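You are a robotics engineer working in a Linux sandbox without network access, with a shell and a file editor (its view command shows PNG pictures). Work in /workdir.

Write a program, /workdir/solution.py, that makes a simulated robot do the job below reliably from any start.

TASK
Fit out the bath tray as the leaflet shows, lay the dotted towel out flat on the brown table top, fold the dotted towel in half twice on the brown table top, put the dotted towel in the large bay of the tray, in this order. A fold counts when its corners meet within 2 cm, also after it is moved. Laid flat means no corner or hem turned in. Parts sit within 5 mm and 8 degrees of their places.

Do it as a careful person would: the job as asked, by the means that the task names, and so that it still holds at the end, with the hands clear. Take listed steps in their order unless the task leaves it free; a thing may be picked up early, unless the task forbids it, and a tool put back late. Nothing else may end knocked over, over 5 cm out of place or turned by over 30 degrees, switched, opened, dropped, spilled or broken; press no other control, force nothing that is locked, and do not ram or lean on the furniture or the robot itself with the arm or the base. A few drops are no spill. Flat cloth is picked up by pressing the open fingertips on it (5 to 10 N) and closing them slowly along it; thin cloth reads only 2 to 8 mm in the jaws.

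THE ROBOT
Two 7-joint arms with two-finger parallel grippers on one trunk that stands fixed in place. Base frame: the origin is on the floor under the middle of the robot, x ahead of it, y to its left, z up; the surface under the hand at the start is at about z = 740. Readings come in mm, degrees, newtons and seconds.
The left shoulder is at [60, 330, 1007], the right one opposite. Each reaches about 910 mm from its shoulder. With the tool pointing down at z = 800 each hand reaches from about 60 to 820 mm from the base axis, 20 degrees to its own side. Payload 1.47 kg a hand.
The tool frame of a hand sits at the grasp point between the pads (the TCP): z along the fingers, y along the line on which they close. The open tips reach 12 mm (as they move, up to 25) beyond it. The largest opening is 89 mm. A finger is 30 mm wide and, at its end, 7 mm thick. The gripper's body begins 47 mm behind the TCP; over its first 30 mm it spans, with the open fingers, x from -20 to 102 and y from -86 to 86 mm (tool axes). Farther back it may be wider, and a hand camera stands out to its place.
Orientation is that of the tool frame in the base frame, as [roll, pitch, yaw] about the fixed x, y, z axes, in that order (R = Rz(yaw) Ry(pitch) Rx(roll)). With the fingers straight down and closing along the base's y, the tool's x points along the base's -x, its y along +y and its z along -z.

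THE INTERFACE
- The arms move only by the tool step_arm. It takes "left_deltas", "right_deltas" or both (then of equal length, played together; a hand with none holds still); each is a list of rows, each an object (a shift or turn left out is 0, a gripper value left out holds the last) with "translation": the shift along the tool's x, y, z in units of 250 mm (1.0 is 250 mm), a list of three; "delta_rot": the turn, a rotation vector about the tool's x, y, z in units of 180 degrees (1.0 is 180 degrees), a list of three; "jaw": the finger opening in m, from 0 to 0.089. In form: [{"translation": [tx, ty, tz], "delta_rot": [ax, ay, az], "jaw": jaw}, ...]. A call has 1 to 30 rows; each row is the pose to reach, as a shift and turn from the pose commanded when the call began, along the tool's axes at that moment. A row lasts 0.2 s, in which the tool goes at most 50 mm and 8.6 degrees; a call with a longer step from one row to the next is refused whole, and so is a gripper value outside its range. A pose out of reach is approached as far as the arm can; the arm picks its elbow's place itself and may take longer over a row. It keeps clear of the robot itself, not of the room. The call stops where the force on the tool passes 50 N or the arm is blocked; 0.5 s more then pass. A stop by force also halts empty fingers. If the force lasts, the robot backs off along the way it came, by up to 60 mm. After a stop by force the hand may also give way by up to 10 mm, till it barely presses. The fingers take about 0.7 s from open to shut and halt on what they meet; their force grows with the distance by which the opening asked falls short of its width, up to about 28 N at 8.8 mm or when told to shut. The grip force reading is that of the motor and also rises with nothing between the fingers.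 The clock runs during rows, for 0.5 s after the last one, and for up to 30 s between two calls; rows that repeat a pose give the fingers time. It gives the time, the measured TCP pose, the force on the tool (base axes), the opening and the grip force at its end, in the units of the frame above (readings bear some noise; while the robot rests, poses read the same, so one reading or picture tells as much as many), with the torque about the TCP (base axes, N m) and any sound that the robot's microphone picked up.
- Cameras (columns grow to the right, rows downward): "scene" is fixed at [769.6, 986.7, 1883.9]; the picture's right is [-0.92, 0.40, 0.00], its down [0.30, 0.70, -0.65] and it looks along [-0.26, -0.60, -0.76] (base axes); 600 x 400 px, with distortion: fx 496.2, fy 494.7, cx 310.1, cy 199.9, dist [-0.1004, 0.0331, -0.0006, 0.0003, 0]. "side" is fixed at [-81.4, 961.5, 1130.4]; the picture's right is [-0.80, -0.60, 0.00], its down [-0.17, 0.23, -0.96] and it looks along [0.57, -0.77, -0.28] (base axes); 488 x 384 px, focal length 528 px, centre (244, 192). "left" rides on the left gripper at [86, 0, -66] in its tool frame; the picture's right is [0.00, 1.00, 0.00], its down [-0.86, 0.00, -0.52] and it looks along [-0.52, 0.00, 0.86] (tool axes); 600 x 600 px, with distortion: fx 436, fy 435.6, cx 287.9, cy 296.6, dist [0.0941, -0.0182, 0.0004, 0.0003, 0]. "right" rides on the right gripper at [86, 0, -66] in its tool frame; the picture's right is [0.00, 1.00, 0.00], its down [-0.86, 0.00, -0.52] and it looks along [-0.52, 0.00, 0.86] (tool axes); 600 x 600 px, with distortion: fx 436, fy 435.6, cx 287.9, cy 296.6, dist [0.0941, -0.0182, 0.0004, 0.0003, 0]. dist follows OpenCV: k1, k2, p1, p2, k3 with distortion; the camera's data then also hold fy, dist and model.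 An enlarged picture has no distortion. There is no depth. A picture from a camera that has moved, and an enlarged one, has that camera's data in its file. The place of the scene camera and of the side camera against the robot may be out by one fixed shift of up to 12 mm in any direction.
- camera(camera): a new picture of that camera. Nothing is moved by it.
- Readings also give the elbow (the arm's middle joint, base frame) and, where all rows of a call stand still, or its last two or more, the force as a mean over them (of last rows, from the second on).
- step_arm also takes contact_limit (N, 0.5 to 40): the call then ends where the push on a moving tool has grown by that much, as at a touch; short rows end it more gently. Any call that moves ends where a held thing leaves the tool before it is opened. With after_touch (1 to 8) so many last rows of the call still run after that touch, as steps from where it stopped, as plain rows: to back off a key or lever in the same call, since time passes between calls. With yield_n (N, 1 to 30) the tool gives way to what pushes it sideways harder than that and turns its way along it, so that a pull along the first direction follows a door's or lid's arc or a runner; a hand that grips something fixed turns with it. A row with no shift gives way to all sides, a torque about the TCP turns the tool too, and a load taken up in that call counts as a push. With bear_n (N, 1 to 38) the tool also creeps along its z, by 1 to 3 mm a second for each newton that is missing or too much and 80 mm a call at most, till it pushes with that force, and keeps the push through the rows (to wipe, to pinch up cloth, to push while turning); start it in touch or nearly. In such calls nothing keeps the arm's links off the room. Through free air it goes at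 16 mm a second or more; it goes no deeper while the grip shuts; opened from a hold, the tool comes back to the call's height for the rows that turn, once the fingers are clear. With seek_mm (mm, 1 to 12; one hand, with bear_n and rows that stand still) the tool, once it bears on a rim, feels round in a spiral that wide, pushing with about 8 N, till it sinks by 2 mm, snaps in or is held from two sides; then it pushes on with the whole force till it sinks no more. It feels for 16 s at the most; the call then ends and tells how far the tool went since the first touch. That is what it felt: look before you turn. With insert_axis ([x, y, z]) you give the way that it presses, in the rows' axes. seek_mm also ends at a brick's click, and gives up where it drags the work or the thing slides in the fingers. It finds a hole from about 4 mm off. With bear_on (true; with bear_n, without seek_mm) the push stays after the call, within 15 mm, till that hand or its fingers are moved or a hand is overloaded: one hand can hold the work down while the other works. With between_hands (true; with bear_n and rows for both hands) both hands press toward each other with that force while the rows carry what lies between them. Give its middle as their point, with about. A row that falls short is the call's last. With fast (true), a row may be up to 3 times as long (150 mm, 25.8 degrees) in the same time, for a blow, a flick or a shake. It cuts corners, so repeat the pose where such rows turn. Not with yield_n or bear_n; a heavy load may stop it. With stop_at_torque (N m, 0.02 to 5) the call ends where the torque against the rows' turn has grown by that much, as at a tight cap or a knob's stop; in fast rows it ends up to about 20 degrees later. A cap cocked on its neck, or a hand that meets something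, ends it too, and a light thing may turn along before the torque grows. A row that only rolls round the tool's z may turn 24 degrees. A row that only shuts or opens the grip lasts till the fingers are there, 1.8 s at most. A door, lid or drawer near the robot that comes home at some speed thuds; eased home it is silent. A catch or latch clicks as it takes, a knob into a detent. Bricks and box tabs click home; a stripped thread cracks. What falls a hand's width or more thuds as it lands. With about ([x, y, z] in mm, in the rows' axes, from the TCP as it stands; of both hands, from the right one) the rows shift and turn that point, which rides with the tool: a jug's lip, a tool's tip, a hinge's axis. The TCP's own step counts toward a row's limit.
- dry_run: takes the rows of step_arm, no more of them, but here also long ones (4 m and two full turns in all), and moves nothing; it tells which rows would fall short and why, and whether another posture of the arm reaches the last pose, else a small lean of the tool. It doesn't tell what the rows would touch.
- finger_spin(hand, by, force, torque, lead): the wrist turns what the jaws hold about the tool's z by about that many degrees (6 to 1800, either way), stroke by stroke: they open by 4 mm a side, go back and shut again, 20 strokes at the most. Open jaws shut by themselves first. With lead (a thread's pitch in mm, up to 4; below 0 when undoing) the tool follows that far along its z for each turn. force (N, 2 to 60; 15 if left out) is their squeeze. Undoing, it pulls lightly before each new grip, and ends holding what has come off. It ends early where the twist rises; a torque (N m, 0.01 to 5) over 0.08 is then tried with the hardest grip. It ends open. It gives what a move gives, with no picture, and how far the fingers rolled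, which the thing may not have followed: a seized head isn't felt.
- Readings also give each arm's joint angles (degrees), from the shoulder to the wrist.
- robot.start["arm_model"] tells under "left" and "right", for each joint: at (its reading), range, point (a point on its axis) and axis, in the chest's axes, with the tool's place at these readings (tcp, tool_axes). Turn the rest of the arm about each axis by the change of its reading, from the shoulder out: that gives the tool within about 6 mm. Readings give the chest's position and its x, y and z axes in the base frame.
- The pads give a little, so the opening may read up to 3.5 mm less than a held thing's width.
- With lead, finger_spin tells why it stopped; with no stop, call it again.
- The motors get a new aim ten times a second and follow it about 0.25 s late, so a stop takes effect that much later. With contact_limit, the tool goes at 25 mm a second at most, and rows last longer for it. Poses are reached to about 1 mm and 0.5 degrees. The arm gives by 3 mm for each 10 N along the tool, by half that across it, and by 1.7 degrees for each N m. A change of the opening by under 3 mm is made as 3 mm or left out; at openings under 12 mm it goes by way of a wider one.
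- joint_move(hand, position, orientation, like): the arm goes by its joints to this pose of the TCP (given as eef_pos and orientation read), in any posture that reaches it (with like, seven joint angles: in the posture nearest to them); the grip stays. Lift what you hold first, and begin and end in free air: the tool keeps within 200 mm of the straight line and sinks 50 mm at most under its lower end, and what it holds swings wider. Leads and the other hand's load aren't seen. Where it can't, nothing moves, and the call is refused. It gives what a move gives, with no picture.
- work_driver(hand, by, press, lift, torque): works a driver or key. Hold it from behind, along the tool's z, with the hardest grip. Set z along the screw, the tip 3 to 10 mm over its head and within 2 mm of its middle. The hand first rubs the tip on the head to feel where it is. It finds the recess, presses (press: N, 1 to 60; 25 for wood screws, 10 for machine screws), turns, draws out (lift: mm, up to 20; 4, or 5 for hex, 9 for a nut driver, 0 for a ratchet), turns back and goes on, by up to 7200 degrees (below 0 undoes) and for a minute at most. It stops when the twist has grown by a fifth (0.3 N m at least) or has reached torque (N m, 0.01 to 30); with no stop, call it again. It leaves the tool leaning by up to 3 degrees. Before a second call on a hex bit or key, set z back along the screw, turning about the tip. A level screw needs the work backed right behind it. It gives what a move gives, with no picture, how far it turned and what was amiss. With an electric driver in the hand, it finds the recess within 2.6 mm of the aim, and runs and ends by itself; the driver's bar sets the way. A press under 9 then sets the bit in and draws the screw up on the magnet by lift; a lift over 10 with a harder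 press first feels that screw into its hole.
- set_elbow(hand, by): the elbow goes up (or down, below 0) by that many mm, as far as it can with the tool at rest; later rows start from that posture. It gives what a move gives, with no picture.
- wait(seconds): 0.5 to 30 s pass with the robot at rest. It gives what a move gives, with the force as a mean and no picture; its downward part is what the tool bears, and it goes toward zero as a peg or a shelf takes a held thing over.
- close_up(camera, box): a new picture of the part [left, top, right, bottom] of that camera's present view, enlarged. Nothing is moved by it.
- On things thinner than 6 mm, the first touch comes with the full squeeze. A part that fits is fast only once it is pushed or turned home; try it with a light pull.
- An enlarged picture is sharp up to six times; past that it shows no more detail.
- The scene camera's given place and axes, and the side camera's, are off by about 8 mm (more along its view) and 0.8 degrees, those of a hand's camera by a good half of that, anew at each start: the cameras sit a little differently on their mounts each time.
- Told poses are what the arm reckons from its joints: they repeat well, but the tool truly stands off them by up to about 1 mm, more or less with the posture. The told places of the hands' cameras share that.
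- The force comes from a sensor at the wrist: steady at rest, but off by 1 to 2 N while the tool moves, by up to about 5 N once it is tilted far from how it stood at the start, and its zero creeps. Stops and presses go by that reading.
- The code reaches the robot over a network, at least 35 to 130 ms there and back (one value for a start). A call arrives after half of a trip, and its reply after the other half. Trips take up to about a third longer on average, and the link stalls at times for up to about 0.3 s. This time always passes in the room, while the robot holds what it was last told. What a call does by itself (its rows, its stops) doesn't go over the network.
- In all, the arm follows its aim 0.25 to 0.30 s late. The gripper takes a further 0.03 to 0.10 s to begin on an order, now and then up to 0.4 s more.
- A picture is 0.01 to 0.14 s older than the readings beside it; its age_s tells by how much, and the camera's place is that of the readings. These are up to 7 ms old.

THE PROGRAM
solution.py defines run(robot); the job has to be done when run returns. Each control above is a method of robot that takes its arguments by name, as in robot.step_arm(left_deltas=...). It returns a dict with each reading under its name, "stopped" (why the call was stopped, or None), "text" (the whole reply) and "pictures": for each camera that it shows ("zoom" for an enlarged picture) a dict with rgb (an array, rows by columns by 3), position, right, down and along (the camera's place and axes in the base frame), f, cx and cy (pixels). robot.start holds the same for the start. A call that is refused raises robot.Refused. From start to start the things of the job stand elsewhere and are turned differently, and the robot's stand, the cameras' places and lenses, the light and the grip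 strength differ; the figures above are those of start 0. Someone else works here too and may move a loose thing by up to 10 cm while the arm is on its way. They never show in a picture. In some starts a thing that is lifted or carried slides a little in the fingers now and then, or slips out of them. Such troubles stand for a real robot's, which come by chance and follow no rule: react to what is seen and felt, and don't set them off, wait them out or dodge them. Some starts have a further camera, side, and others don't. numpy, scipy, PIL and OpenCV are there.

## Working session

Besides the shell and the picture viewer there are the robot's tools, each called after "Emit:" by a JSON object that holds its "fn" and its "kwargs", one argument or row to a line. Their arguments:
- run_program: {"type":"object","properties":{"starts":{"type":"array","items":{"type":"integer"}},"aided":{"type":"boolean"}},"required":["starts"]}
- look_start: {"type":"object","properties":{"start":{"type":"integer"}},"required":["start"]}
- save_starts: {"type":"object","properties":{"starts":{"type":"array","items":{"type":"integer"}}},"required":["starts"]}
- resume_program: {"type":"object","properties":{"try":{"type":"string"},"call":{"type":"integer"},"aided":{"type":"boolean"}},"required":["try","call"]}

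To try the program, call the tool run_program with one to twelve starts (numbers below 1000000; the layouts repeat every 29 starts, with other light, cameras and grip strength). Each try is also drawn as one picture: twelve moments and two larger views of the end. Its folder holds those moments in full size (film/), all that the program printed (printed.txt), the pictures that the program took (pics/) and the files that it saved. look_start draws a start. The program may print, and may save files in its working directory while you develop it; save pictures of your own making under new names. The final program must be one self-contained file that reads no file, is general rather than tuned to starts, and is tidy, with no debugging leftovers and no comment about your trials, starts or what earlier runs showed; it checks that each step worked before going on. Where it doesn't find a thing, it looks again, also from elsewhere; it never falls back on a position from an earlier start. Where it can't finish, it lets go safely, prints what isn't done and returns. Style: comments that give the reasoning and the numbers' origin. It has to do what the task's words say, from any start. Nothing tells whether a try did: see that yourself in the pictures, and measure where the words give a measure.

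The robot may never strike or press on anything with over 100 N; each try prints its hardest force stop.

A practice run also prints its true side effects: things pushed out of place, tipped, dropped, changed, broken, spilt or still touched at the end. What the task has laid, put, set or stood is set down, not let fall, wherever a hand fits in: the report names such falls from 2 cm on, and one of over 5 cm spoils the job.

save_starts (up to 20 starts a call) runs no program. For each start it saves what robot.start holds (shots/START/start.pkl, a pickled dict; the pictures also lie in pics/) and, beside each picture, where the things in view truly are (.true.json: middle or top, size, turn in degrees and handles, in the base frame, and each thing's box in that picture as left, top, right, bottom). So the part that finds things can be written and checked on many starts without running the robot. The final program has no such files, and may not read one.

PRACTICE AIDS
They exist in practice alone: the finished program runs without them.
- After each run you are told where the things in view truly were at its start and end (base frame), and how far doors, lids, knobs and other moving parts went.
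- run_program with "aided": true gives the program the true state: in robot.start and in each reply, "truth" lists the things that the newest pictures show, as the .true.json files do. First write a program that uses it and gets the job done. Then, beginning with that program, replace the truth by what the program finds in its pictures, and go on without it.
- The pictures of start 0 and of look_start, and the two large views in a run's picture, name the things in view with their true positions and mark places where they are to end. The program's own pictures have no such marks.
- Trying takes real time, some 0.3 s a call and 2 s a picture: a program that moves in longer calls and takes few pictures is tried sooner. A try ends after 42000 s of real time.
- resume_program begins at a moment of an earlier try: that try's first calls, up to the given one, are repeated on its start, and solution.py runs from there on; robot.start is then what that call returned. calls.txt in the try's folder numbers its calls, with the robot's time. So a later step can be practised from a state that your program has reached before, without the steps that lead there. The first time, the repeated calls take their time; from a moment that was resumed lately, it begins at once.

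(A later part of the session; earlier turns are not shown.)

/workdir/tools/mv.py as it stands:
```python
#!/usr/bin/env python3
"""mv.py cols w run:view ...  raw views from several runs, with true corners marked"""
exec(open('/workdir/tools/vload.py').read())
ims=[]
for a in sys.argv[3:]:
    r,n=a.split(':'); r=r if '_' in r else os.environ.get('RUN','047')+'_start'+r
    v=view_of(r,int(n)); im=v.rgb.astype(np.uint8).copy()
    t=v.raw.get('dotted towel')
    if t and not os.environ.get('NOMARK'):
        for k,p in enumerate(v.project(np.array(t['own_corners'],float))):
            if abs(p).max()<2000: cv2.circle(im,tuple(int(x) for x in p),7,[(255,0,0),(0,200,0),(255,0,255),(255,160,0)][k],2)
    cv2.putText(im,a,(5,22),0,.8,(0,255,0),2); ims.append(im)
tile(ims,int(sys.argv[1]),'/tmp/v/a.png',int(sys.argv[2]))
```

```bash
cd /workdir; cat src/f_parts.py
```

```text
# ---------------------------------------------------------------------------------------------
# Fitting out the tray
# ---------------------------------------------------------------------------------------------

# The leaflet's steps in its order: the part, what it goes into, where its middle then is in
# that thing's axes, and how deep it goes in.
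LEAFLET_STEPS = ((STAND, TRAY, (47.1, 108, 10), 36),
                 (GREEN, STAND, (-HOLE_PITCH, 0, 20), 50),
                 (PLAIN, STAND, (0, 0, 20), 50),
                 (ORANGE, STAND, (HOLE_PITCH, 0, 20), 50),
                 (DISH, TRAY, (-78.4, 108, 10), 36),
                 (SOAP, DISH, (0, 0, 30), 8))

# How far below a part's top the fingertips go. It leaves some 22 mm of pad for a part that
# slides; the price is that the part sinks the last 2 to 10 mm into its seat by itself.
GRIP_DEPTH = {STAND: 23, DISH: 23, SOAP: 21, GREEN: 48, PLAIN: 48, ORANGE: 48}
HELD = (1, 1, 4, 0.3, 1.5, 0.5)         # how far a part may be from where the jaws took it


def carried(hand, grasp, part, goal):
    """The pose at which a part, taken with this grasp, stands at the goal."""
    spin = goal.axes @ part.axes.T
    place = goal.centre + spin @ (grasp[:3] - part.centre)
    return in_range(hand, pose_from(place, spin @ tool_axes(grasp), 0))


def settled(axes):
    """These axes, levelled so that the side that is lowest lies flat."""
    top = max([*axes.T, *-axes.T], key=lambda axis: axis[2])
    return Rotation.align_vectors([UP], [top])[0].as_matrix() @ axes


def width_in_jaws(part, pose):
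    return part.shape.size[abs(tool_axes(pose)[:, 1] @ part.axes).argmax()]


def backed_off(pose, distance):
    return shifted(pose, -distance * tool_axes(pose)[:, 2])


def hover_over(grasp):
    """Above the grasp, with the open fingertips higher than any part."""
    pose = backed_off(grasp, 45)
    return lifted_to(pose, max(pose[2], TABLE + 135))


class Fitter:
    """Puts the six parts into the tray.

    Only the right hand reaches the tray and mostly only the left one the parts, so the left
    hand sets each part down where the right one can take it.
    """

    def __init__(self, cell):
        self.cell = cell
        self.doubted = set()    # the parts that were once looked at anew for being unsure
        self.fitted = {TRAY}

    # Planning ----------------------------------------------------------------------------------

    def awkwardness(self, hand, pose, part, points):
        """A cost for having the open hand round a part at this pose; infinite if it cannot be."""
        if not (reachable(hand, pose) and reachable(hand, shifted(hover_over(pose), 50 * UP))):
            return np.inf
        opening = width_in_jaws(part, pose) + 8
        gap = min(clearance(pose, opening, points), clearance(hover_over(pose), OPEN, points),
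                  clearance(pose, opening, self.cell.leaflet, floor=False) - 10)
        on_cloth = clearance(pose, opening, self.cell.heap) < 3
        return np.inf if gap < 2 else (3 * max(17 - gap, 0) + 25 * on_cloth
                                       + 0.08 * abs(wrist_roll(hand, pose)))

    def grasps(self, hand, part, may_lean):
        """Costs and poses for taking an upright part, cheapest first."""
        shape = part.shape
        points = self.cell.obstacles(shape)
        spins = np.arange(0, 360, 90 if shape is SOAP and may_lean else shape.period or 15)
        pitches = range(-48, 49, 12) if may_lean else [0]
        rolls = range(-40, 41, 8) if may_lean and shape.period else [0]
        offsets = (0, 24, -24) if shape is STAND else [0]
        skews = (0, 20, -20) if may_lean and shape is SOAP else [0]     # the jaws turn it square
        found = []
        for spin, pitch, roll, offset, skew in grid(spins, pitches, rolls, offsets, skews):
            axes = part.axes @ turn(UP * (spin + skew)) @ turn([roll, 0, 0])
            axes = axes @ tool_axes([0, 0, 0, 0, pitch, 0])
            pad = part.world([offset, 0, shape.size[2] / 2 - GRIP_DEPTH[shape] + 6])
            if shape in (STAND, DISH) and may_lean:
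                pad[2] -= 8         # room to spare on the table, for the higher of two tilted pads
            pose = in_range(hand, pose_from(pad, axes, 0))
            width = width_in_jaws(part, pose)
            pose = backed_off(pose, tip_length(width) - 6)
            lowest = hand_parts(pose, width)[0][:, 2].min() - part.skin[:, 2].min()
            pose[2] += max(3 - lowest, 0)
            cost = self.awkwardness(hand, pose, part, points)
            if cost < np.inf and lowest > -6:
                cost += np.abs([pitch, roll, offset, skew]) @ [1, 2, 0.5, 3] + width - shape.size[1]
                found.append((cost, pose))
        return sorted(found, key=lambda pair: pair[0])[:12]

    def cheapest(self, hand, grasps, part, goals, points):
        """The best pair of a grasp and one of these goals, or None."""
        best = (np.inf, None)
        for (cost, grasp), goal in itertools.product(grasps, goals):
            if cost < best[0]:
                cost += self.awkwardness(hand, carried(hand, grasp, part, goal), goal, points)
                best = min(best, (cost, (grasp, goal)), key=lambda pair: pair[0])
        return best[1]

    def plan_fitting(self, part, seat, base):
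        goals = [seat.moved(0, UP * spin) for spin in range(0, 360, part.shape.period or 15)]
        points = self.cell.obstacles(part.shape, base, TRAY)
        return self.cheapest('right', self.grasps('right', part, False)[:4], part, goals, points)

    def free_places(self, shape, rest, *hands):
        """Ways to put a part on bare table within reach of these hands, roomiest first."""
        cell = self.cell
        points = np.vstack([cell.obstacles(shape), cell.heap])
        tree = cKDTree(points[:, :2])
        spots = grid(np.arange(max(cell.table_edge + 45, 300), 720, 15), np.arange(-240, 600, 15))
        for hand in hands:
            spots = spots[norm(spots - shoulder(hand)[:2]) < 670]
        room = np.minimum(tree.query(spots)[0], spots[:, 0] - cell.table_edge + 10)
        merit = np.minimum(room, 115) - 0.04 * norm(spots - cell.things[TRAY].centre[:2])
        for spot in spots[np.argsort(-merit)[:60]]:
            for yaw in sorted(range(-150, 181, 30), key=abs):
                place = Thing.on_table(shape, spot, turn(UP * yaw) @ rest)
                outline = place.skin[:, :2]
                if tree.query(outline)[0].min() > 14 and outline[:, 0].min() > cell.table_edge + 15:
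                    yield place

    def plan_hand_over(self, part, seat, base):
        points = self.cell.obstacles(part.shape)
        for hand in SIDE:
            grasps = self.grasps(hand, part, True)
            for place in self.free_places(part.shape, UPRIGHT, hand, 'right') if grasps else ():
                plan = self.cheapest(hand, grasps, part, [place], points)
                if plan and self.plan_fitting(place, seat, base):
                    return hand, *plan
        raise Trouble(f'no hand can take the {part.shape.name} where it stands')

    def tippings(self, part, pitches=(45, 55, 35)):
        """Hands and grasps that give a fallen part a quarter turn, and how it then rests.

        It is turned about the line of the jaws, so where that cannot right it at once, it is
        first stood on end. The fingers come aslant, between its present top and the next one;
        from more nearly above they can only take it elsewhere.
        """
        shape = part.shape
        points = self.cell.obstacles(shape)
        rests = [settled(turn(quarter * axis) @ part.axes) for quarter in (90, -90)
                 for axis, size in zip(part.axes.T, shape.size) if abs(axis[2]) < 0.5 and size < 70]
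        rests = ([rest for rest in rests if rest[2, 2] > 0.9]
                 or [rest for rest in rests if abs(rest[2, 0]) > 0.9])
        inset = np.maximum(shape.size / 2 - GRIP_DEPTH[shape] + 10, 0)
        for spin, pitch, rest, hand in itertools.product((0, 180), pitches, rests, SIDE):
            next_top, tipped = part.axes @ rest[2], pitch > 30
            pad = part.world((part.axes[2] + tipped * rest[2]) * inset)
            pose = in_range(hand, [*pad, angle_of(next_top) + spin, *-pitch * next_top[:2]])
            pose = backed_off(pose, tip_length(width_in_jaws(part, pose)) - 2)
            after = Thing.on_table(shape, part.centre, rest if tipped else settled(part.axes))
            if (self.awkwardness(hand, pose, part, points) < np.inf
                    and clearance(carried(hand, pose, part, after), OPEN, SHOULDERS) > 2):
                yield hand, pose, after.axes

    def plan_tipping(self, part):
        points = np.vstack([self.cell.obstacles(part.shape), self.cell.heap])
        for hand, grasp, rest in [*self.tippings(part), *self.tippings(part, (0, 25, -25, -45))]:
            for place in self.free_places(part.shape, rest, hand):
                if (self.cheapest(hand, [(0, grasp)], part, [place], points)
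                        and (place.is_upright or any(self.tippings(place)))):
                    return hand, grasp, place
        raise Trouble(f'no hand can stand the {part.shape.name} up where it lies')

    # Handling ----------------------------------------------------------------------------------

    def forget(self, shape, why):
        self.cell.lost[shape] = self.cell.things.pop(shape).centre
        return Trouble(why)

    def pick(self, hand, part, grasp):
        """Look once more from just above, then take the part and lift it."""
        cell, shape = self.cell, part.shape
        cell.park(OTHER[hand])
        cell.travel(hand, hover_over(grasp), OPEN)
        if not cell.recheck(cell.look(hand), shape):
            raise self.forget(shape, f'the {shape.name} is no longer where it was')
        seen = cell.things[shape]
        if norm(seen.skin - part.skin).max() > 12:
            raise Trouble(f'the {shape.name} has moved')
        grasp, width = carried(hand, grasp, part, seen), width_in_jaws(part, grasp)
        points = np.vstack([cell.obstacles(shape), cell.heap])
        spare = next((gap for gap in (30, 22, 14) if clearance(grasp, width + gap, points) > 3), 9)
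        cell.grip(min(width + spare, OPEN), hand)
        cell.move({hand: backed_off(grasp, GRIP_DEPTH[shape] + 18)})
        if cell.glide({hand: grasp}, step=5, contact_limit=8):
            raise self.forget(shape, f'the fingers met something on their way to the {shape.name}')
        # So close up a part may go unrecognised. The jaws tell if a bottle is gone, but not if
        # a long part has been shifted along them.
        if not cell.recheck(cell.look(hand), shape) and shape.period and shape not in self.doubted:
            self.doubted.add(shape)
            raise Trouble(f'the {shape.name} does not show between the fingers')
        if norm(cell.things[shape].centre - seen.centre) > 8:
            raise Trouble(f'the {shape.name} has moved between the fingers')
        cell.things[shape] = seen
        cell.grip(0, hand)
        if not -5 < cell.opening(hand) - width < 9:
            raise self.forget(shape, f'the jaws did not close on the {shape.name}')
        self.note_grip(hand, cell.things.pop(shape))
        cell.move({hand: shifted(cell.pose(hand), 22 * UP)})

    def note_grip(self, hand, part):
        """The jaws centre a part between them, and square a flat-sided one to themselves."""
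        axes = self.cell.axes(hand)
        if part.period:
            across = part.axes[:, abs(axes[:, 1] @ part.axes).argmax()]
            part = part.moved(0, UP * wrap(angle_of(axes[:, 1]) - angle_of(across), 180))
        centre = (part.centre - self.cell.place(hand)) @ axes
        if abs(axes[2, 1]) < 0.05:
            centre[1] = 0
        self.cell.loads[hand] = Thing(part.shape, centre, axes.T @ part.axes)

    def lower(self, hand, put, step):
        """Lower the load toward `put` till it bears; gives how far above `put` it stopped.

        A stop acts a good row late, and each millimetre too far presses with 3 N.
        """
        heights = np.arange(0, self.cell.place(hand)[2] - put[2] - step / 2, step)[::-1]
        path = [shifted(put, height * UP) for height in heights]
        self.cell.play({hand: path}, [None] * len(path), contact_limit=5)
        return self.cell.place(hand)[2] - put[2]

    def let_go(self, hand, part):
        """Open a little, rise along the fingers, and note where the part should now be."""
        cell = self.cell
        if cell.opening(hand) < 8:
            raise Trouble(f'the {part.shape.name} slipped out')
        cell.grip(min(cell.opening(hand) + 16, OPEN), hand)
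        del cell.loads[hand]
        cell.things[part.shape] = part
        pose = cell.pose(hand)
        cell.move({hand: [backed_off(pose, 45), hover_over(pose)]}, step=25)

    def set_down(self, hand, place):
        cell = self.cell
        put = carried(hand, cell.pose(hand), cell.load_at(hand, cell.pose(hand)), place)
        cell.travel(hand, shifted(put, 32 * UP))        # it may have slid by 25 in the jaws
        self.lower(hand, shifted(put, -2 * UP), 2.5)
        self.let_go(hand, place)

    def sight_seat(self, seat, base):
        """Measure the seat and the held part in one picture, so that the camera's error cancels.

        The picture is taken from over the large bay, as the part would hide its seat. Only the
        stand can be measured in the jaws: the other parts are glossy and mirror the tray.
        """
        cell = self.cell
        holder = cell.things[base]
        put = carried('right', cell.pose('right'), cell.load_at('right', cell.pose('right')), seat)
        aside = cell.things[TRAY].axes @ [-10, -65, seat.sunk + 30]
        cell.travel('right', off_the_stops('right', shifted(put, aside)))
        view, part = cell.look('right'), cell.load_at('right', cell.pose('right'))
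        if part.shape is STAND:
            slid = best_of(confirm(view, part.moved(-slide * UP), 2, freedom=HELD)
                           for slide in (0, 4, 8, 12, 16))
            part = slid if is_sure(slid, 1.5) else part
        seen = confirm(view, holder, 3, cell.covers(base), STILL, 0.1)
        if not is_sure(seen):
            why = f'the {base.name} is no longer where it was'
            if base is TRAY or self.fitted & {step[0] for step in LEAFLET_STEPS if step[1] is base}:
                raise Trouble(why)
            self.fitted.remove(base)        # its own step comes up again
            raise self.forget(base, why)
        # A poor match is only half believed.
        sighted = seat.riding(holder, seen)
        return part, sighted.moved((seat.centre - sighted.centre) / 2 * (not is_sure(seen, 1.25)))

    def insert(self, seat, base):
        """Put the right hand's part into its seat, which leaves under 1 mm of play a side."""
        cell = self.cell
        part, seat = self.sight_seat(seat, base)
        put = carried('right', cell.pose('right'), part, seat)
        mouth = put[2] + seat.sunk
        tips_clear = cell.things[base].skin[:, 2].max() + tip_length(cell.opening('right')) + 1
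        put = lifted_to(put, max(put[2] - 1, tips_clear))
        cell.move({'right': lifted_to(put, mouth + 26)})
        # A part that has slid in the jaws reaches the bottom early, but not as early as the rim.
        way_in = mouth - put[2]
        deep_enough = max(min(12, way_in - 2), way_in - 12)
        if self.lower('right', put, 2.5) > deep_enough:
            cell.call('step_arm', right_deltas=[{}] * 3, bear_n=4, seek_mm=4)
            # One side may have sunk in while the other still rests on the rim.
            tolerated = 6 if base is TRAY else max(deep_enough, 12)
            if self.lower('right', put, 2.5) > tolerated:
                raise Trouble(f'the {part.shape.name} does not go in')
        self.let_go('right', seat)

    # The steps ---------------------------------------------------------------------------------

    def seat(self, shape, base, place, depth):
        holder = self.cell.things[base]
        return Thing(shape, holder.world(place), holder.axes, depth)

    def is_seated(self, step):
        """Judge from slanting views, in which a part that sits high or askew seems shifted."""
        cell, (shape, base) = self.cell, step[:2]
        for heading in (165, 115):
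            view = cell.view_tray(heading)
            seat = cell.things[shape] = self.seat(*step)
            part = confirm(view, seat, 10, cell.covers(shape), least=0.4)
            # What it sits in has some play of its own, and may have been nudged.
            holder = confirm(view, cell.things[base], 8, cell.covers(base), least=0.2)
            seats = [seat] + [seat.riding(cell.things[base], holder)] * bool(is_sure(holder))
            if part.score > 0.58 and any(norm(part.centre - each.centre) < 4.5 for each in seats):
                return True
        cell.lost[shape] = cell.things.pop(shape).centre
        return False

    def advance(self, step):
        """Do the next thing for this step's part; tells if it is now in its seat."""
        cell, (shape, base) = self.cell, step[:2]
        if shape not in cell.things:
            # It may have slipped out of the jaws right into its seat.
            if norm(cell.lost.get(shape, 0) - self.seat(*step).centre) < 99 and self.is_seated(step):
                return True
            cell.find(shape)
        part, seat = cell.things[shape], self.seat(*step)
        plan = part.is_upright and self.plan_fitting(part, seat, base)
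        if plan:
            self.pick('right', part, plan[0])
            self.insert(plan[1], base)
            return self.is_seated(step)
        hand, grasp, spot = (self.plan_hand_over(part, seat, base) if part.is_upright
                             else self.plan_tipping(part))
        self.pick(hand, part, grasp)
        self.set_down(hand, spot)
        return False

    def put_aside(self, hand):
        """Set the hand's load down on the side that is now lowest."""
        pose = self.cell.pose(hand)
        part = self.cell.load_at(hand, pose)
        points = self.cell.obstacles()
        for place in self.free_places(part.shape, settled(part.axes), hand):
            if self.cheapest(hand, [(0, pose)], part, [place], points):
                return self.set_down(hand, place)
        raise Trouble(f'there is no room to set the {part.shape.name} down')

    def recover(self):
        """Empty the hands and lift them clear."""
        cell = self.cell
        for hand in SIDE:
            if hand in cell.loads:
                cell.grip(0, hand)
                if cell.opening(hand) > 8:
                    if cell.place(hand)[2] < TABLE + 130:       # it may still be in its seat
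                        cell.move({hand: shifted(cell.pose(hand), 60 * UP)}, step=20)
                    self.put_aside(hand)
                else:
                    cell.lost[cell.loads.pop(hand).shape] = cell.place(hand)
            if cell.place(hand)[2] < TABLE + 130:
                cell.grip(min(cell.opening(hand) + 14, OPEN), hand)
                cell.glide({hand: hover_over(cell.pose(hand))})

    def fit_out(self):
        """Follow the leaflet's steps; gives the parts that could not be fitted."""
        tries, troubled = dict.fromkeys(PARTS, 12), False
        while steps := [step for step in LEAFLET_STEPS if step[0] not in self.fitted
                        and step[1] in self.fitted and tries[step[0]]]:
            shape = steps[0][0]
            tries[shape] -= 1
            try:
                if troubled:
                    self.recover()
                    self.cell.view_tray()
                troubled = False
                if self.advance(steps[0]):
                    self.fitted.add(shape)
            except TROUBLES as trouble:
                print(f'Trying again: {trouble}.')
                troubled = True
        with contextlib.suppress(*TROUBLES):
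            self.recover()
        return [shape for shape in PARTS if shape not in self.fitted]
```

```bash
cd /workdir; NOMARK=1 python3 tools/mv.py 3 500 057_start380:46 057_start380:51 057_start380:55 057_start380:76 057_start380:77 057_start384:46; grep -h "confirm view.*soap dish" runs/05[57]_start*/log.txt | grep -o " s[0-9.-]*>" | tr -d ' s>' | sort -n | tr '\n' ' '; sed -n '/^\[26[2-9] /,/^\[333 /p' runs/057_start380/log.txt | grep -E "confirm view.*<soap|Trying|SEATED|lowered|> (pick|insert|slide|set_d)|FITTED|seek" | cut -c1-200;  sed -n '/^\[319 /,/^\[326 /p' runs/057_start380/log.txt | cut -c1-200
```

```text
-0.09 0.01 0.03 0.05 0.10 0.14 0.60 0.60 0.60 0.61 0.62 0.63 0.65 0.73 0.76 0.77 0.77 0.81 0.86 0.87 0.88 0.88 0.90 0.92 0.93 0.93 0.94 0.94 0.94 0.94 0.95 0.96 0.96 0.96 0.97 0.97 0.97 0.97 0.97 0.97 0.98 0.98 0.99 0.99 0.99 1.00 1.01 1.01 1.01 1.01 1.01 1.02 1.03 1.04 1.04 1.05 1.05 1.06 1.06 1.06 1.07 1.07 1.08 1.08 1.08 1.08 1.08 1.09 1.09 1.10 1.10 1.10 1.11 1.11 1.11 1.11 1.13 1.13 1.14 1.14 1.17 1.17 1.17 1.18 1.18 1.18 1.18 1.19 1.19 1.19 1.19 1.20 1.20 1.20 1.20 1.20 1.21 1.21 1.21 1.22 1.22 1.23 1.23 1.23 1.23 1.23 1.24 1.24 1.24 1.25 1.25 1.25 1.25 1.25 1.26 1.26 1.27 1.27 1.28 1.28 1.29 1.30 1.30 1.31 1.31 1.31 1.31 1.31 1.32 1.33 1.33 1.36 1.38 1.38 1.40 1.42 1.42 1.44 1.45 1.55 [263 542s 1388r]   lowered to 3.8
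[269 549s 1402r]   confirm view63 <soap dish [448.6,-240.2,771.0] y-0.2 t0.0 s0.99> shift [1.9,1.1,0.0] true[448.0,-241.0,771.0] y180.0 t0
[269 549s 1402r] SEATED <soap dish [446.7,-241.2,771.0] y-0.0 t0.0 s-1.00> true[448.0,-241.0,771.0] y180.0 t0
[269 549s 1402r] > pick right <soap [570.6,60.0,753.0] y0.2 t0.0 s-1.00> [570.6,60.0,769.1,-179.8,0.0,-0.0]
[277 564s 1447r] > insert <soap [446.7,-241.2,801.0] y-0.0 t0.0 s-1.00> soap dish
[279 568s 1466r]   confirm view66 <soap dish [446.4,-238.3,771.0] y0.3 t0.0 s0.01> shift [-0.3,2.9,-0.0] true[448.0,-241.0,771.0] y180.0 t0
[279 568s 1466r] Trying again: the soap dish is no longer where it was.
[281 570s 1481r] > set_down right <soap [570.6,60.0,753.0] y0.3 t0.0 s-1.00>
[283 577s 1538r]   lowered to 5.8
[289 583s 1559r]   confirm view68 <soap dish [448.6,-240.0,771.0] y-0.2 t0.0 s0.97> shift [1.9,1.2,0.0] true[448.0,-241.0,771.0] y180.0 t0
[289 583s 1559r] SEATED <soap dish [446.7,-241.2,771.0] y-0.0 t0.0 s-1.00> true[448.0,-241.0,771.0] y180.0 t0
[289 583s 1559r] > pick right <soap [570.6,60.0,753.0] y0.3 t0.0 s-1.00> [570.6,60.0,769.1,-179.7,0.0,-0.0]
[291 587s 1564r] Trying again: the soap has moved.
[293 591s 1568r] > pick right <soap [560.0,68.1,753.0] y0.6 t0.0 s0.76> [560.0,68.1,769.1,-179.4,-0.0,0.0]
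[301 603s 1600r] > insert <soap [446.7,-241.2,801.0] y-0.0 t0.0 s-1.00> soap dish
[303 606s 1610r]   confirm view73 <soap dish [448.2,-240.1,771.0] y0.7 t0.0 s1.45> shift [1.5,1.2,-0.0] true[448.0,-241.0,771.0] y180.0 t0
[305 611s 1615r]   lowered to 0.1
[309 614s 1620r]   confirm view74 <soap [452.1,-238.8,801.0] y2.7 t0.0 s0.62> shift [5.4,2.5,0.0] true[452.0,-241.0,805.0] y181.0 t8
[309 614s 1620r] SEATED <soap [446.7,-241.2,801.0] y-0.0 t0.0 s-1.00> true[452.0,-241.0,805.0] y181.0 t8
[309 614s 1620r] FITTED
[314 625s 1629r] > pick_up
[319 632s 1636r] > slide {right:<pt 707,31 a167 s0.17 f1.0>} {right:[[-45,130]]} 747.6 45
[324 647s 1658r] Trying again: the right hand fell short.
[330 662s 1672r] > pick_up
[319 632s 1635r]   look left view76
[319 632s 1636r] TOP view76 area 0.278 [[539,-90,741],[653,87,741],[547,-65,745],[432,-38,742]] open 0.28 top 795.0  frame [[524,-148],[419,-2],[757,42],[700,103]] sides [300,300,180,83] blunt [33,22,
[319 632s 1636r] > slide {right:<pt 707,31 a167 s0.17 f1.0>} {right:[[-45,130]]} 747.6 45
[320 637s 1639r]   . step_ l14 [382.8,540.3,1018.6,252.6,0.3,-0.3] F[-1.3,0.6,-0.1] w88.8 g0 q[-49,-18,14,127,5,71,35]
[321 641s 1641r]   . step_ r14 [663.8,40.5,829.3,-282.5,0.1,-0.2] F[0.3,0.1,0.3] w0.0 g23 q[24,63,20,45,-18,74,140]
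[322 642s 1643r]   . step_ r1 [663.2,41.0,790.5,-282.5,-0.0,0.3] F[0.0,0.3,0.3] w0.0 g22 q[23,64,19,49,-18,69,141]
[323 645s 1648r]   . step_ r7 [663.3,41.3,765.8,-282.5,0.3,-0.1] F[0.0,0.2,1.0] w0.0 g22 q[24,66,18,49,-18,67,141]
[323 645s 1648r]   . stopped: stopped in row 7 (right hand): the force on the tool changed by as much as was asked; the 
[324 647s 1658r]   . step_ r21 [640.5,103.1,765.6,-282.7,-0.0,-0.1] F[0.1,-0.6,3.6] w0.0 g22 q[34,80,16,22,-16,79,142]
[324 647s 1658r] Trying again: the right hand fell short.
[324 647s 1658r] > recover
[325 649s 1662r]   . step_ r1 [640.1,104.1,766.1,-282.7,0.0,-0.0] F[0.1,0.2,4.4] w29.5 g0 q[34,80,16,21,-16,79,142]
[326 650s 1664r]   . step_ r4 [638.0,102.5,826.5,-282.7,0.2,0.1] F[0.1,0.0,0.2] w30.0 g0 q[34,75,15,22,-15,84,142]
```

View /tmp/v/a.png

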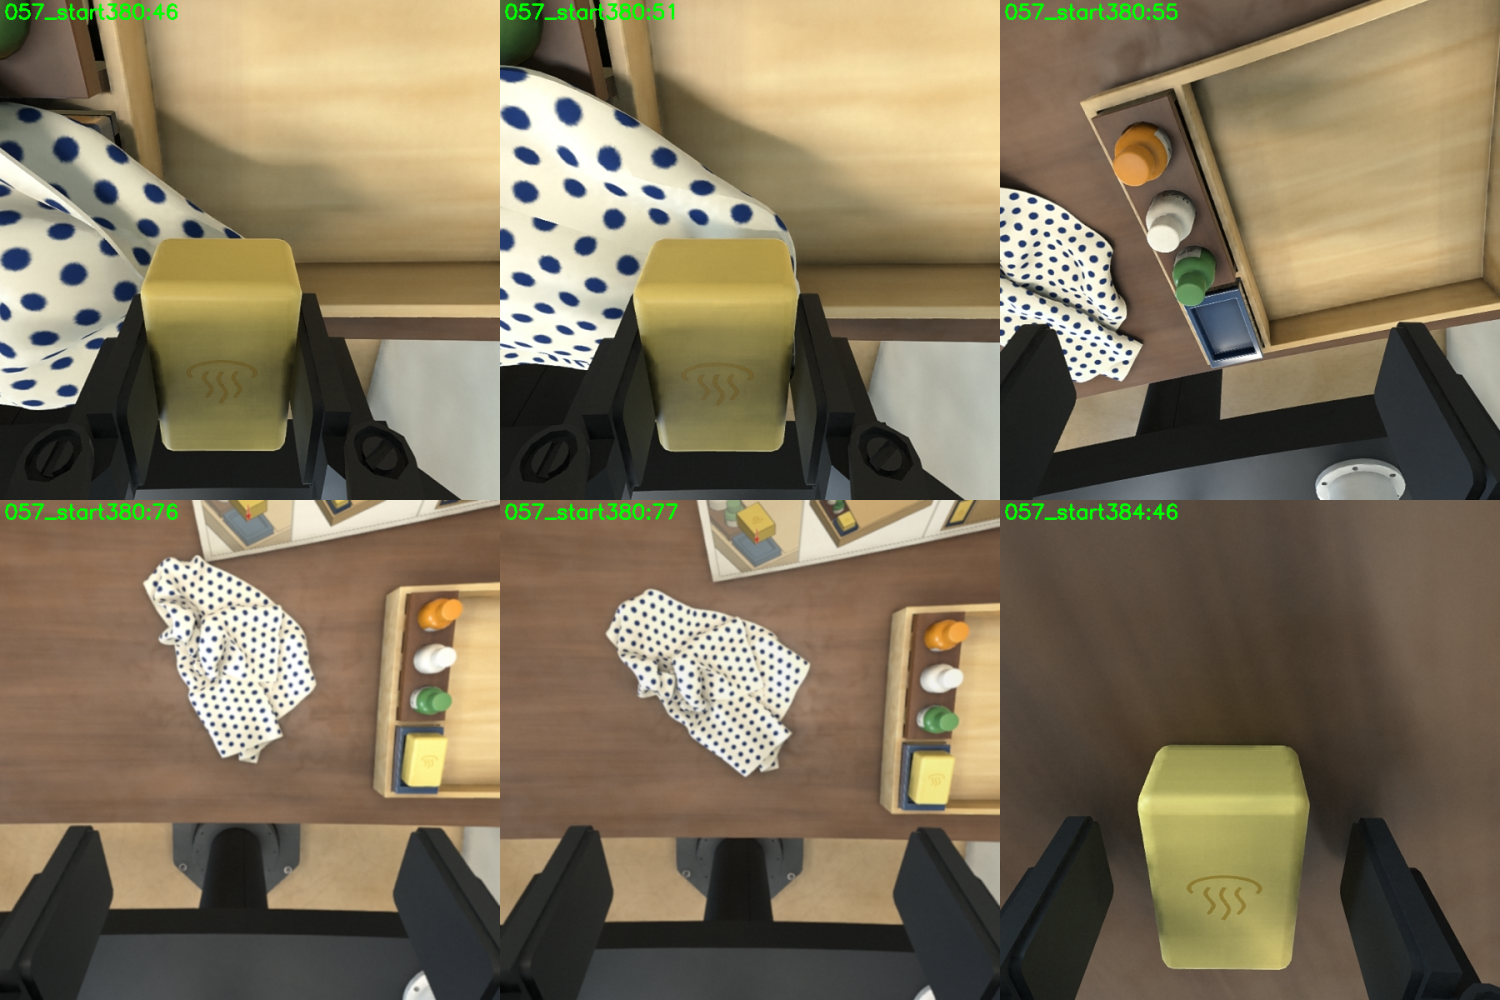

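```bash
cd /workdir; cat src/c_vision.py; cat src/b_models.py | sed -n 1,165p
```

```text
# ---------------------------------------------------------------------------------------------
# Pictures
# ---------------------------------------------------------------------------------------------

LENS = np.array([86.0, 0.0, -66.0])     # the hand camera's place in the tool's axes


def tones(rgb):
    """log(red / green), log(blue / green) and log(green); the 8 tames the grain in the dark."""
    red, green, blue = np.moveaxis(np.log(np.maximum(rgb, 0) + 8), -1, 0)
    return np.stack([red - green, blue - green, green], -1)


def blur(image, sigma):
    return cv2.GaussianBlur(image.astype(np.float32), (0, 0), sigma)


def disc(radius):
    width = 2 * int(round(radius)) + 1
    return cv2.getStructuringElement(cv2.MORPH_ELLIPSE, (width, width))


def fill_hull(mask, pixels, value):
    hull = cv2.convexHull(np.clip(np.round(pixels), -5000, 5000).astype(np.int32))
    cv2.fillConvexPoly(mask, hull, value)


def sample(image, pixels):
    """The image's values at these (column, row) places, which must have three dimensions."""
    pixels = pixels.astype(np.float32)
    return cv2.remap(image, pixels[..., 0], pixels[..., 1], cv2.INTER_LINEAR)


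class Camera:
    """What is learnt about one hand's camera as the job goes on."""

    def __init__(self):
        self.mount = np.zeros(6)    # shift and turn from its told place, in its own axes
        self.table_tones = None


class View:
    """One hand-camera picture, with the hand's own fingers masked out."""

    def __init__(self, picture, camera, place, axes, opening):
        self.picture, self.camera = picture, camera
        self.rgb = picture['rgb'].astype(np.float32)
        self.told_axes = np.array([picture['right'], picture['down'], picture['along']]).T
        self.open_sight = np.zeros(self.rgb.shape[:2], np.uint8)
        self.open_sight[3:-25, 3:-3] = 255      # the palm may show in the lowest rows
        tip = tip_length(opening)
        finger = np.vstack([grid((-18, 18), (-2, 11), [tip + 3]),
                            grid((-20, 20), (-2, 42), [tip - 62])]) + [0, opening / 2, 0]
        for side in (-1, 1):
            fill_hull(self.open_sight, self.project(place + finger * [1, side, 1] @ axes.T), 0)

    @property
    def eye(self):
        return self.picture['position'] + self.told_axes @ self.camera.mount[:3]

    def project(self, points):
        """Array indices (column, row) of points, by OpenCV's lens model."""
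        lens = self.picture
        seen = (points - self.eye) @ (self.told_axes @ turn(self.camera.mount[3:]))
        x, y = np.moveaxis(seen[..., :2] / np.maximum(seen[..., 2:], 1), -1, 0)
        k1, k2, p1, p2 = lens.get('dist', [0] * 5)[:4]
        r2 = np.minimum(x * x + y * y, 2)   # farther out the polynomial would fold back
        gain = 1 + k1 * r2 + k2 * r2 * r2 + 2 * (p1 * y + p2 * x)
        return np.stack([lens['f'] * (x * gain + p2 * r2) + lens['cx'],
                         lens.get('fy', lens['f']) * (y * gain + p1 * r2) + lens['cy']], -1) - 0.5

    def sight(self, covers=()):
        """The part of the picture that neither the fingers nor these point clouds hide."""
        mask = self.open_sight.copy()
        for points in covers:
            fill_hull(mask, self.project(points), 0)
        return cv2.erode(mask, disc(3))

    def pixel_size(self, point):
        return norm(point - self.eye) / self.picture['f']


class Plan:
    """A view redrawn from straight above, true to scale at height z; columns run along x."""

    def __init__(self, view, low, high, z, step, covers=()):
        self.view, self.low, self.z, self.step = view, np.array(low[:2], float), z, step
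        x, y = np.meshgrid(np.arange(low[0], high[0], step), np.arange(low[1], high[1], step))
        self.xy = np.stack([x, y], -1)
        pixels = view.project(at_height(self.xy, z))
        coarser = step / view.pixel_size(at_height(view.eye, z))
        self.rgb = sample(blur(view.rgb, 0.35 * coarser) if coarser > 1.5 else view.rgb, pixels)
        self.seen = sample(view.sight(covers), pixels) == 255
        self.tones = tones(self.rgb) - view.camera.table_tones

    def likeness(self, tint):
        """From 0 to 1; the purer a tint, the more it varies with shade and gloss.

        Lit faces are 0.6 above the least brightness, but a bright picture cuts them off at 255.
        """
        table = self.view.camera.table_tones
        red, blue, green = table + tint + [0, 0, 0.6]
        lit = tones(np.minimum(np.exp(green + np.array([red, 0, blue])) - 8, 255)) - table
        miss = np.minimum(*[norm(self.tones[..., :2] - each[:2]) for each in (tint, lit)])
        hue = np.exp(-0.5 * (miss / (0.05 + 0.3 * norm(tint[:2]))) ** 2)
        bright = (self.tones[..., 2] - min(tint[2], lit[2] - 0.3)) / 0.2
        return hue * np.clip(bright, 0, 1) * self.seen

    def edge_field(self):
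        """Cosine and sine of twice each edge's normal, fading out below 3 % of contrast a cell.

        Faint edges count nearly as much as stark ones: the stand is as brown as the table.
        """
        logs = blur(np.log(self.rgb + 8), 0.7)
        dy, dx = np.gradient(logs, axis=(0, 1))
        xx, yy, xy = (dx * dx).mean(-1), (dy * dy).mean(-1), (dx * dy).mean(-1)
        weight = self.seen / (xx + yy + 0.03 ** 2)
        return blur(np.stack([(xx - yy) * weight, 2 * xy * weight], -1), 0.7)

    def cast(self, points):
        """Where points at other heights appear on this plan, as (column, row)."""
        eye = self.view.eye
        shadows = eye + (points - eye) * ((self.z - eye[2]) / (points[..., 2:] - eye[2]))
        return (shadows[..., :2] - self.low) / self.step


# ---------------------------------------------------------------------------------------------
# Finding and measuring rigid things
# ---------------------------------------------------------------------------------------------

def visible_edges(view, thing, face_only=False):
    """The edge samples in sight; if asked, only those near the height at which most of them lie."""
    edges = thing.shape.edges_from(thing.local(view.eye))
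    heights = thing.world(edges[:, :3])[:, 2]
    if face_only:
        alike = abs(heights - heights[:, None]) < 6
        return edges[alike[(abs(heights - heights[:, None]) < 2).sum(1).argmax()]]
    return edges[heights > thing.skin[:, 2].min() + thing.sunk - 0.1]


def search(view, guess, radius, swing, step=None, covers=()):
    """The best match of edges and tint within `radius` (in x and y) and `swing` of the guess.

    Only a level face keeps its look over a long way, so a wide search uses nothing else.
    """
    wide = np.max(radius) > 60
    shape = guess.shape
    step = step or max(view.pixel_size(guess.centre), 0.7)
    span = norm(guess.skin[:, :2] - guess.centre[:2]).max()
    face = guess.world(visible_edges(view, guess, True)[:, :3])
    z = np.median(face[:, 2]) if wide else guess.centre[2]
    slant = norm((guess.centre - view.eye)[:2]) / (view.eye[2] - guess.skin[:, 2].max())
    smear = 0 if wide else min(abs(slant) + 0.3, 2) * np.ptp(guess.skin[:, 2]) * 0.6
    half = int((span + 8 + smear) / step)
    margin = np.add(radius, (half + 0.5) * step)
    plan = Plan(view, guess.centre[:2] - margin, guess.centre[:2] + margin, z, step, covers)
    tinted = (plan.likeness(shape.tint) - 0.4) * plan.seen if shape.tint else 0 * plan.seen
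    field = np.dstack([plan.edge_field(), tinted]).astype(np.float32)
    corner = (guess.centre[:2] - plan.low) / step - half
    # Turns so fine that the thing's ends are never more than about a cell and a half out.
    turns = np.linspace(-swing, swing, 2 * int(np.ceil(np.radians(swing) * span / step / 3)) + 1)
    best = guess.moved(0)
    for spin in turns:
        trial = guess.moved(0, UP * spin)
        edges = visible_edges(view, trial, wide)
        cells = plan.cast(trial.world(edges[:, :3])) - corner
        runs = plan.cast(trial.world(edges[:, :3] + edges[:, 3:])) - corner - cells
        stamp = np.zeros((2 * half + 1, 2 * half + 1, 3), np.float32)
        columns, rows = np.clip(np.round(cells).astype(int), 0, 2 * half).T
        np.add.at(stamp, (rows, columns), at_height(-toward(2 * angle_of(runs.T)), 0) / len(rows))
        body = np.zeros(stamp.shape[:2], np.uint8)
        blocks = [plan.cast(trial.world(grid(*block.T))) - corner for block in shape.blocks]
        for outline in blocks if blocks and not wide else [cells]:
            fill_hull(body, outline, 1)
        stamp[..., 2] = body / max(body.sum(), 1)
        _, score, _, spot = cv2.minMaxLoc(cv2.matchTemplate(field, stamp, cv2.TM_CCORR))
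        if score > best.score:
            best = trial.moved(at_height((spot - corner) * step, 0))
            best.score = score
    return best


class Sighting:
    """Where a thing's edges really lie in a view, each sought within `reach` mm of its place."""

    def __init__(self, view, thing, reach, covers=()):
        self.view, self.thing = view, thing
        # Feet are blurred by their shadow, so a sharp top face is measured alone.
        edges = visible_edges(view, thing, thing.shape in (STAND, DISH) and thing.is_upright)
        points = thing.world(edges[:, :3])
        pixels = view.project(points)
        runs = unit(view.project(thing.world(edges[:, :3] + edges[:, 3:])) - pixels)
        normals = runs[:, ::-1] * [1, -1]
        span = max(reach / view.pixel_size(thing.centre), 2.0)
        steps = np.arange(-span - 1.5, span + 1.6, 0.5)
        probes = pixels[:, None] + steps[:, None] * normals[:, None]
        profile = np.mean([sample(view.rgb, probes + k * runs[:, None]) for k in range(-3, 4)], 0)
        contrast = (profile[:, 4:] - profile[:, :-4]) / (profile.mean(1, keepdims=True) + 8)
        contrast, steps = norm(contrast) / np.sqrt(3), steps[2:-2]
        peak = (contrast * np.exp(-0.5 * (steps / span) ** 2))[:, 1:-1].argmax(1) + 1
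        before, top, after = (contrast[np.arange(len(peak)), peak + k] for k in (-1, 0, 1))
        fine = (after - before) / np.maximum(2 * top - before - after, 1e-6) / 4
        in_sight = sample(view.sight(covers), pixels[None])[0] == 255
        good = in_sight & (top > 0.04) & (abs(fine) < 0.7)
        self.share_in_sight = in_sight.mean()
        self.points, self.normals = edges[good, :3], normals[good]
        self.pixels = (pixels + (steps[peak] + fine)[:, None] * normals)[good]

    def misses(self, thing):
        """How many pixels each edge would be off if the thing stood so."""
        return ((self.view.project(thing.world(self.points)) - self.pixels) * self.normals).sum(1)


RESTING = (30, 30, 1e-3, 1e-3, 1e-3, 10)    # how far x, y, z and the three turns may be out
STILL = (1, 1, 1e-3, 1e-3, 1e-3, 0.5)       # for what is known well and partly hidden
FLOATING = (30, 30, 10, 1, 1, 10)           # as things seem to a camera not yet calibrated


def adjust(sightings, things, freedom=RESTING, camera=None, slack=0.7):
    """Fit the things, and a camera's mount if given, to all sightings at once."""
    mount_spread = np.array([4, 4, 7, 0.4, 0.4, 0.4])       # from the robot's description

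    def placed(values):
        changes = values[6:].reshape(-1, 6) * freedom
        return {thing.shape: thing.moved(change[:3], change[3:] * bool(thing.period))
                for thing, change in zip(things, changes)}

    def errors(values):
        if camera:
            camera.mount = values[:6] * mount_spread
        trial = placed(values)
        misses = np.concatenate([each.misses(trial[each.thing.shape]) for each in sightings])
        # An edge more than `slack` pixels off is most likely another edge, and counts ever less.
        return np.concatenate([np.sign(misses) * np.sqrt(np.log1p((misses / slack) ** 2)), values])

    start = np.zeros(6 + 6 * len(things))
    if camera:
        start[:6] = camera.mount / mount_spread
    values = least_squares(errors, start, x_scale='jac', max_nfev=20).x
    errors(values)
    return list(placed(values).values())


def measure(view, thing, covers, freedom, least):
    """Refine a close guess, and score the part of it that is in sight.

    With less than the share `least` in sight, the rest counts against it.
    """
    for reach in (2.0, 1.0):
        sighting = Sighting(view, thing, reach, covers)
        thing, = adjust([sighting], [thing], freedom)
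    score = search(view, thing, 1, 0, covers=covers).score
    thing.score = score / max(sighting.share_in_sight, least)
    return thing


# ---------------------------------------------------------------------------------------------
# The rigid things
#
# Each shape has its origin at its middle, x along its length and z up. Sizes were measured in
# pictures. A tint is log(red / green), log(blue / green) and the least log(green), all taken
# against the table's, which cancels a camera's colour cast.
# ---------------------------------------------------------------------------------------------

WHITE = (-0.20, 0.12, 0.25)

# The ways in which a part may come to rest, as its axes.
UPRIGHT, ON_END, ON_SIDE, UPSIDE_DOWN = map(turn, ([0, 0, 0], [0, 90, 0], [90, 0, 0], [180, 0, 0]))


def line(start, end, spacing=4.0):
    """Edge samples [x, y, z, direction] along a straight edge, clear of its ends."""
    start, end = np.array(start, float), np.array(end, float)
    count = max(int(norm(end - start) / spacing), 1)
    share = (np.arange(count)[:, None] + 1) / (count + 1)
    return np.hstack([start + share * (end - start), np.tile(unit(end - start), (count, 1))])


def rectangle(x0, x1, y0, y1, z, spacing=4.0):
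    ring = [(x0, y0, z), (x1, y0, z), (x1, y1, z), (x0, y1, z)]
    return np.vstack([line(ring[k - 1], ring[k], spacing) for k in range(4)])


def circle(x, z, radius):
    angles = np.arange(0, 360, 15)
    return np.hstack([at_height(radius * toward(angles) + [x, 0], z),
                      at_height(toward(angles + 90), 0)])


def block_edges(block):
    (x0, y0, z0), (x1, y1, z1) = block
    posts = [line((x, y, z0), (x, y, z1)) for x in (x0, x1) for y in (y0, y1)]
    return np.vstack([rectangle(x0, x1, y0, y1, z0), rectangle(x0, x1, y0, y1, z1), *posts])


class Solid:
    """A shape made of square blocks, each given by its lowest and highest corner."""

    def __init__(self, name, size, tint, edges, blocks=(), rests=(), period=180):
        self.name, self.size, self.tint = name, np.array(size, float), tint
        self.rests = (UPRIGHT, *rests)
        self.edges, self.blocks, self.period = np.vstack(edges), np.array(blocks, float), period
        self.skin = grid(*[np.linspace(-s / 2, s / 2, int(s / 10) + 2) for s in size])
        self.skin = self.skin[(abs(self.skin) > self.size / 2 - 0.1).any(1)]

    def edges_from(self, eye):
        """The edge samples that no block hides from this eye point."""
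        points = self.edges[:, :3]
        free = np.ones(len(points), bool)
        for low, high in self.blocks:
            walls = (np.array([low + 0.2, high - 0.2])[:, None] - points) / (eye - points + 1e-9)
            free &= walls.max(0).min(1) < np.maximum(walls.min(0).max(1), 0)
        return self.edges[free]


def bridge(name, length, plate, leg, rounding, tint, marks):
    """A plate 52 wide on two end legs, 50 high in all; a rounded edge shows farther in."""
    end, side, under = length / 2 - rounding, 26 - rounding / 2, 25 - plate
    blocks = [((-end, -side, under), (end, side, 25)),
              ((-end, -side, -25), (leg - end, side, under)),
              ((end - leg, -side, -25), (end, side, under))]
    return Solid(name, (length, 52, 50), tint, [*map(block_edges, blocks), *marks], blocks,
                 (ON_END, ON_SIDE, UPSIDE_DOWN))


class Bottle:
    """A round body with a sloping shoulder and a narrower cap."""
    size = np.array([32.0, 32.0, 90.0])
    period = 0
    rests = (UPRIGHT, ON_END, UPSIDE_DOWN, turn([0, 62, 0]))    # the last: cap on the tray's rim
    blocks = ()
    profile = ((-45, 16), (21, 16), (31, 10.5), (45, 10.5))     # height and radius

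    def __init__(self, name, tint):
        self.name, self.tint = name, tint
        heights = np.linspace(-45, 45, 12)
        radii = np.interp(heights, *zip(*self.profile))
        self.skin = np.vstack([circle(0, z, radius)[::2, :3] for z, radius in zip(heights, radii)])

    def edges_from(self, eye):
        """The outline as seen from this eye point, and the rim of the end that faces it."""
        foot, shoulder_top, neck, top = self.profile
        edges = []
        for (z0, radius), (z1, _) in ((foot, shoulder_top), (neck, top)):
            graze = np.degrees(np.arccos(min(radius / (norm(eye[:2]) + 1e-9), 1)))
            if graze > 40:
                for side in radius * toward(angle_of(eye) + np.array([-graze, graze])):
                    edges.append(line((*side, z0), (*side, z1)))
        for z, radius in (foot, top):
            rim = circle(0, z, radius)
            edges.append(rim if eye[2] / z > 1 else rim[rim[:, :2] @ eye[:2] > radius ** 2])
        return np.vstack(edges)


HOLE_PITCH = 48.4
STAND = bridge('bottle stand', 149, 12, 8, 0, None,
               [circle(k * HOLE_PITCH, z, 16.8) for k in (-1, 0, 1) for z in (13, 25)])
DISH = bridge('soap dish', 87, 14, 7, 1.2, (-0.40, 0.42, -1.5),
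              [rectangle(-33.1, 33.1, -20.6, 20.6, 25)])
SOAP_BLOCK = ((-31.2, -18.7, -12), (31.2, 18.7, 12))    # a little small, for its rounded edges
SOAP = Solid('soap', (63, 38, 26), (-0.10, -0.35, 0.2), [block_edges(SOAP_BLOCK)], [SOAP_BLOCK],
             (ON_END, ON_SIDE))
GREEN = Bottle('green bottle', (-0.52, -0.19, -0.7))
PLAIN = Bottle('white bottle', WHITE)
ORANGE = Bottle('orange bottle', (0.18, -0.62, -0.4))

# The bays as x0, x1, y0, y1 in the tray's axes.
LONG_BAY, SMALL_BAY = (-28.3, 122.5, 81, 135), (-122.5, -34.3, 81, 135)
LARGE_BAY = (-122.5, 122.5, -135, 75)
TRAY = Solid('tray', (261, 286, 42), (-0.05, -0.08, -0.1),
             [rectangle(*bay, 21, 6) for bay in
              ((-130.5, 130.5, -143, 143), LONG_BAY, SMALL_BAY, LARGE_BAY)], period=360)
BAY_FLOOR, BAY_SIZE = np.array([0, -30, -15.0]), np.array([245, 210])   # of the large bay
TRAY_WALLS = ([grid((x, x + 8), (-143, 143), (-21, 21)) for x in (-130.5, 122.5)]
              + [grid((-130.5, 130.5), (y, y + 8), (-21, 21)) for y in (-143, 74, 135)])
TRAY.skin = TRAY.skin[(abs(TRAY.skin - BAY_FLOOR)[:, :2] > BAY_SIZE / 2 - 4).any(1)]


class Thing:
    """A shape at a place, `sunk` so deep in a seat; `score` is how well a picture bore it out."""

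    def __init__(self, shape, centre, axes, sunk=0.0):
        self.shape, self.centre, self.axes = shape, np.array(centre, float), axes
        self.sunk, self.score = sunk, -1.0

    @classmethod
    def on_table(cls, shape, xy, axes):
        return cls(shape, at_height(xy, TABLE + abs(axes[2]) @ shape.size / 2), axes)

    @property
    def yaw(self):
        return angle_of(self.axes[:, 0])

    @property
    def is_upright(self):
        return self.axes[2, 2] > 0.9

    @property
    def period(self):
        """The turn about the vertical after which it looks the same; 0 if it always does."""
        return self.shape.period if abs(self.axes[2, 2]) > 0.9 else 360

    @property
    def skin(self):
        return self.world(self.shape.skin)

    def world(self, points):
        return self.centre + np.asarray(points) @ self.axes.T

    def local(self, points):
        return (points - self.centre) @ self.axes

    def moved(self, shift, spin=(0, 0, 0)):
        return Thing(self.shape, self.centre + shift, turn(spin) @ self.axes, self.sunk)

    def riding(self, before, after):
        """Where this is once what it sits in has gone from one place to another."""
        return Thing(self.shape, after.world(before.local(self.centre)),
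                     after.axes @ before.axes.T @ self.axes, self.sunk)
```

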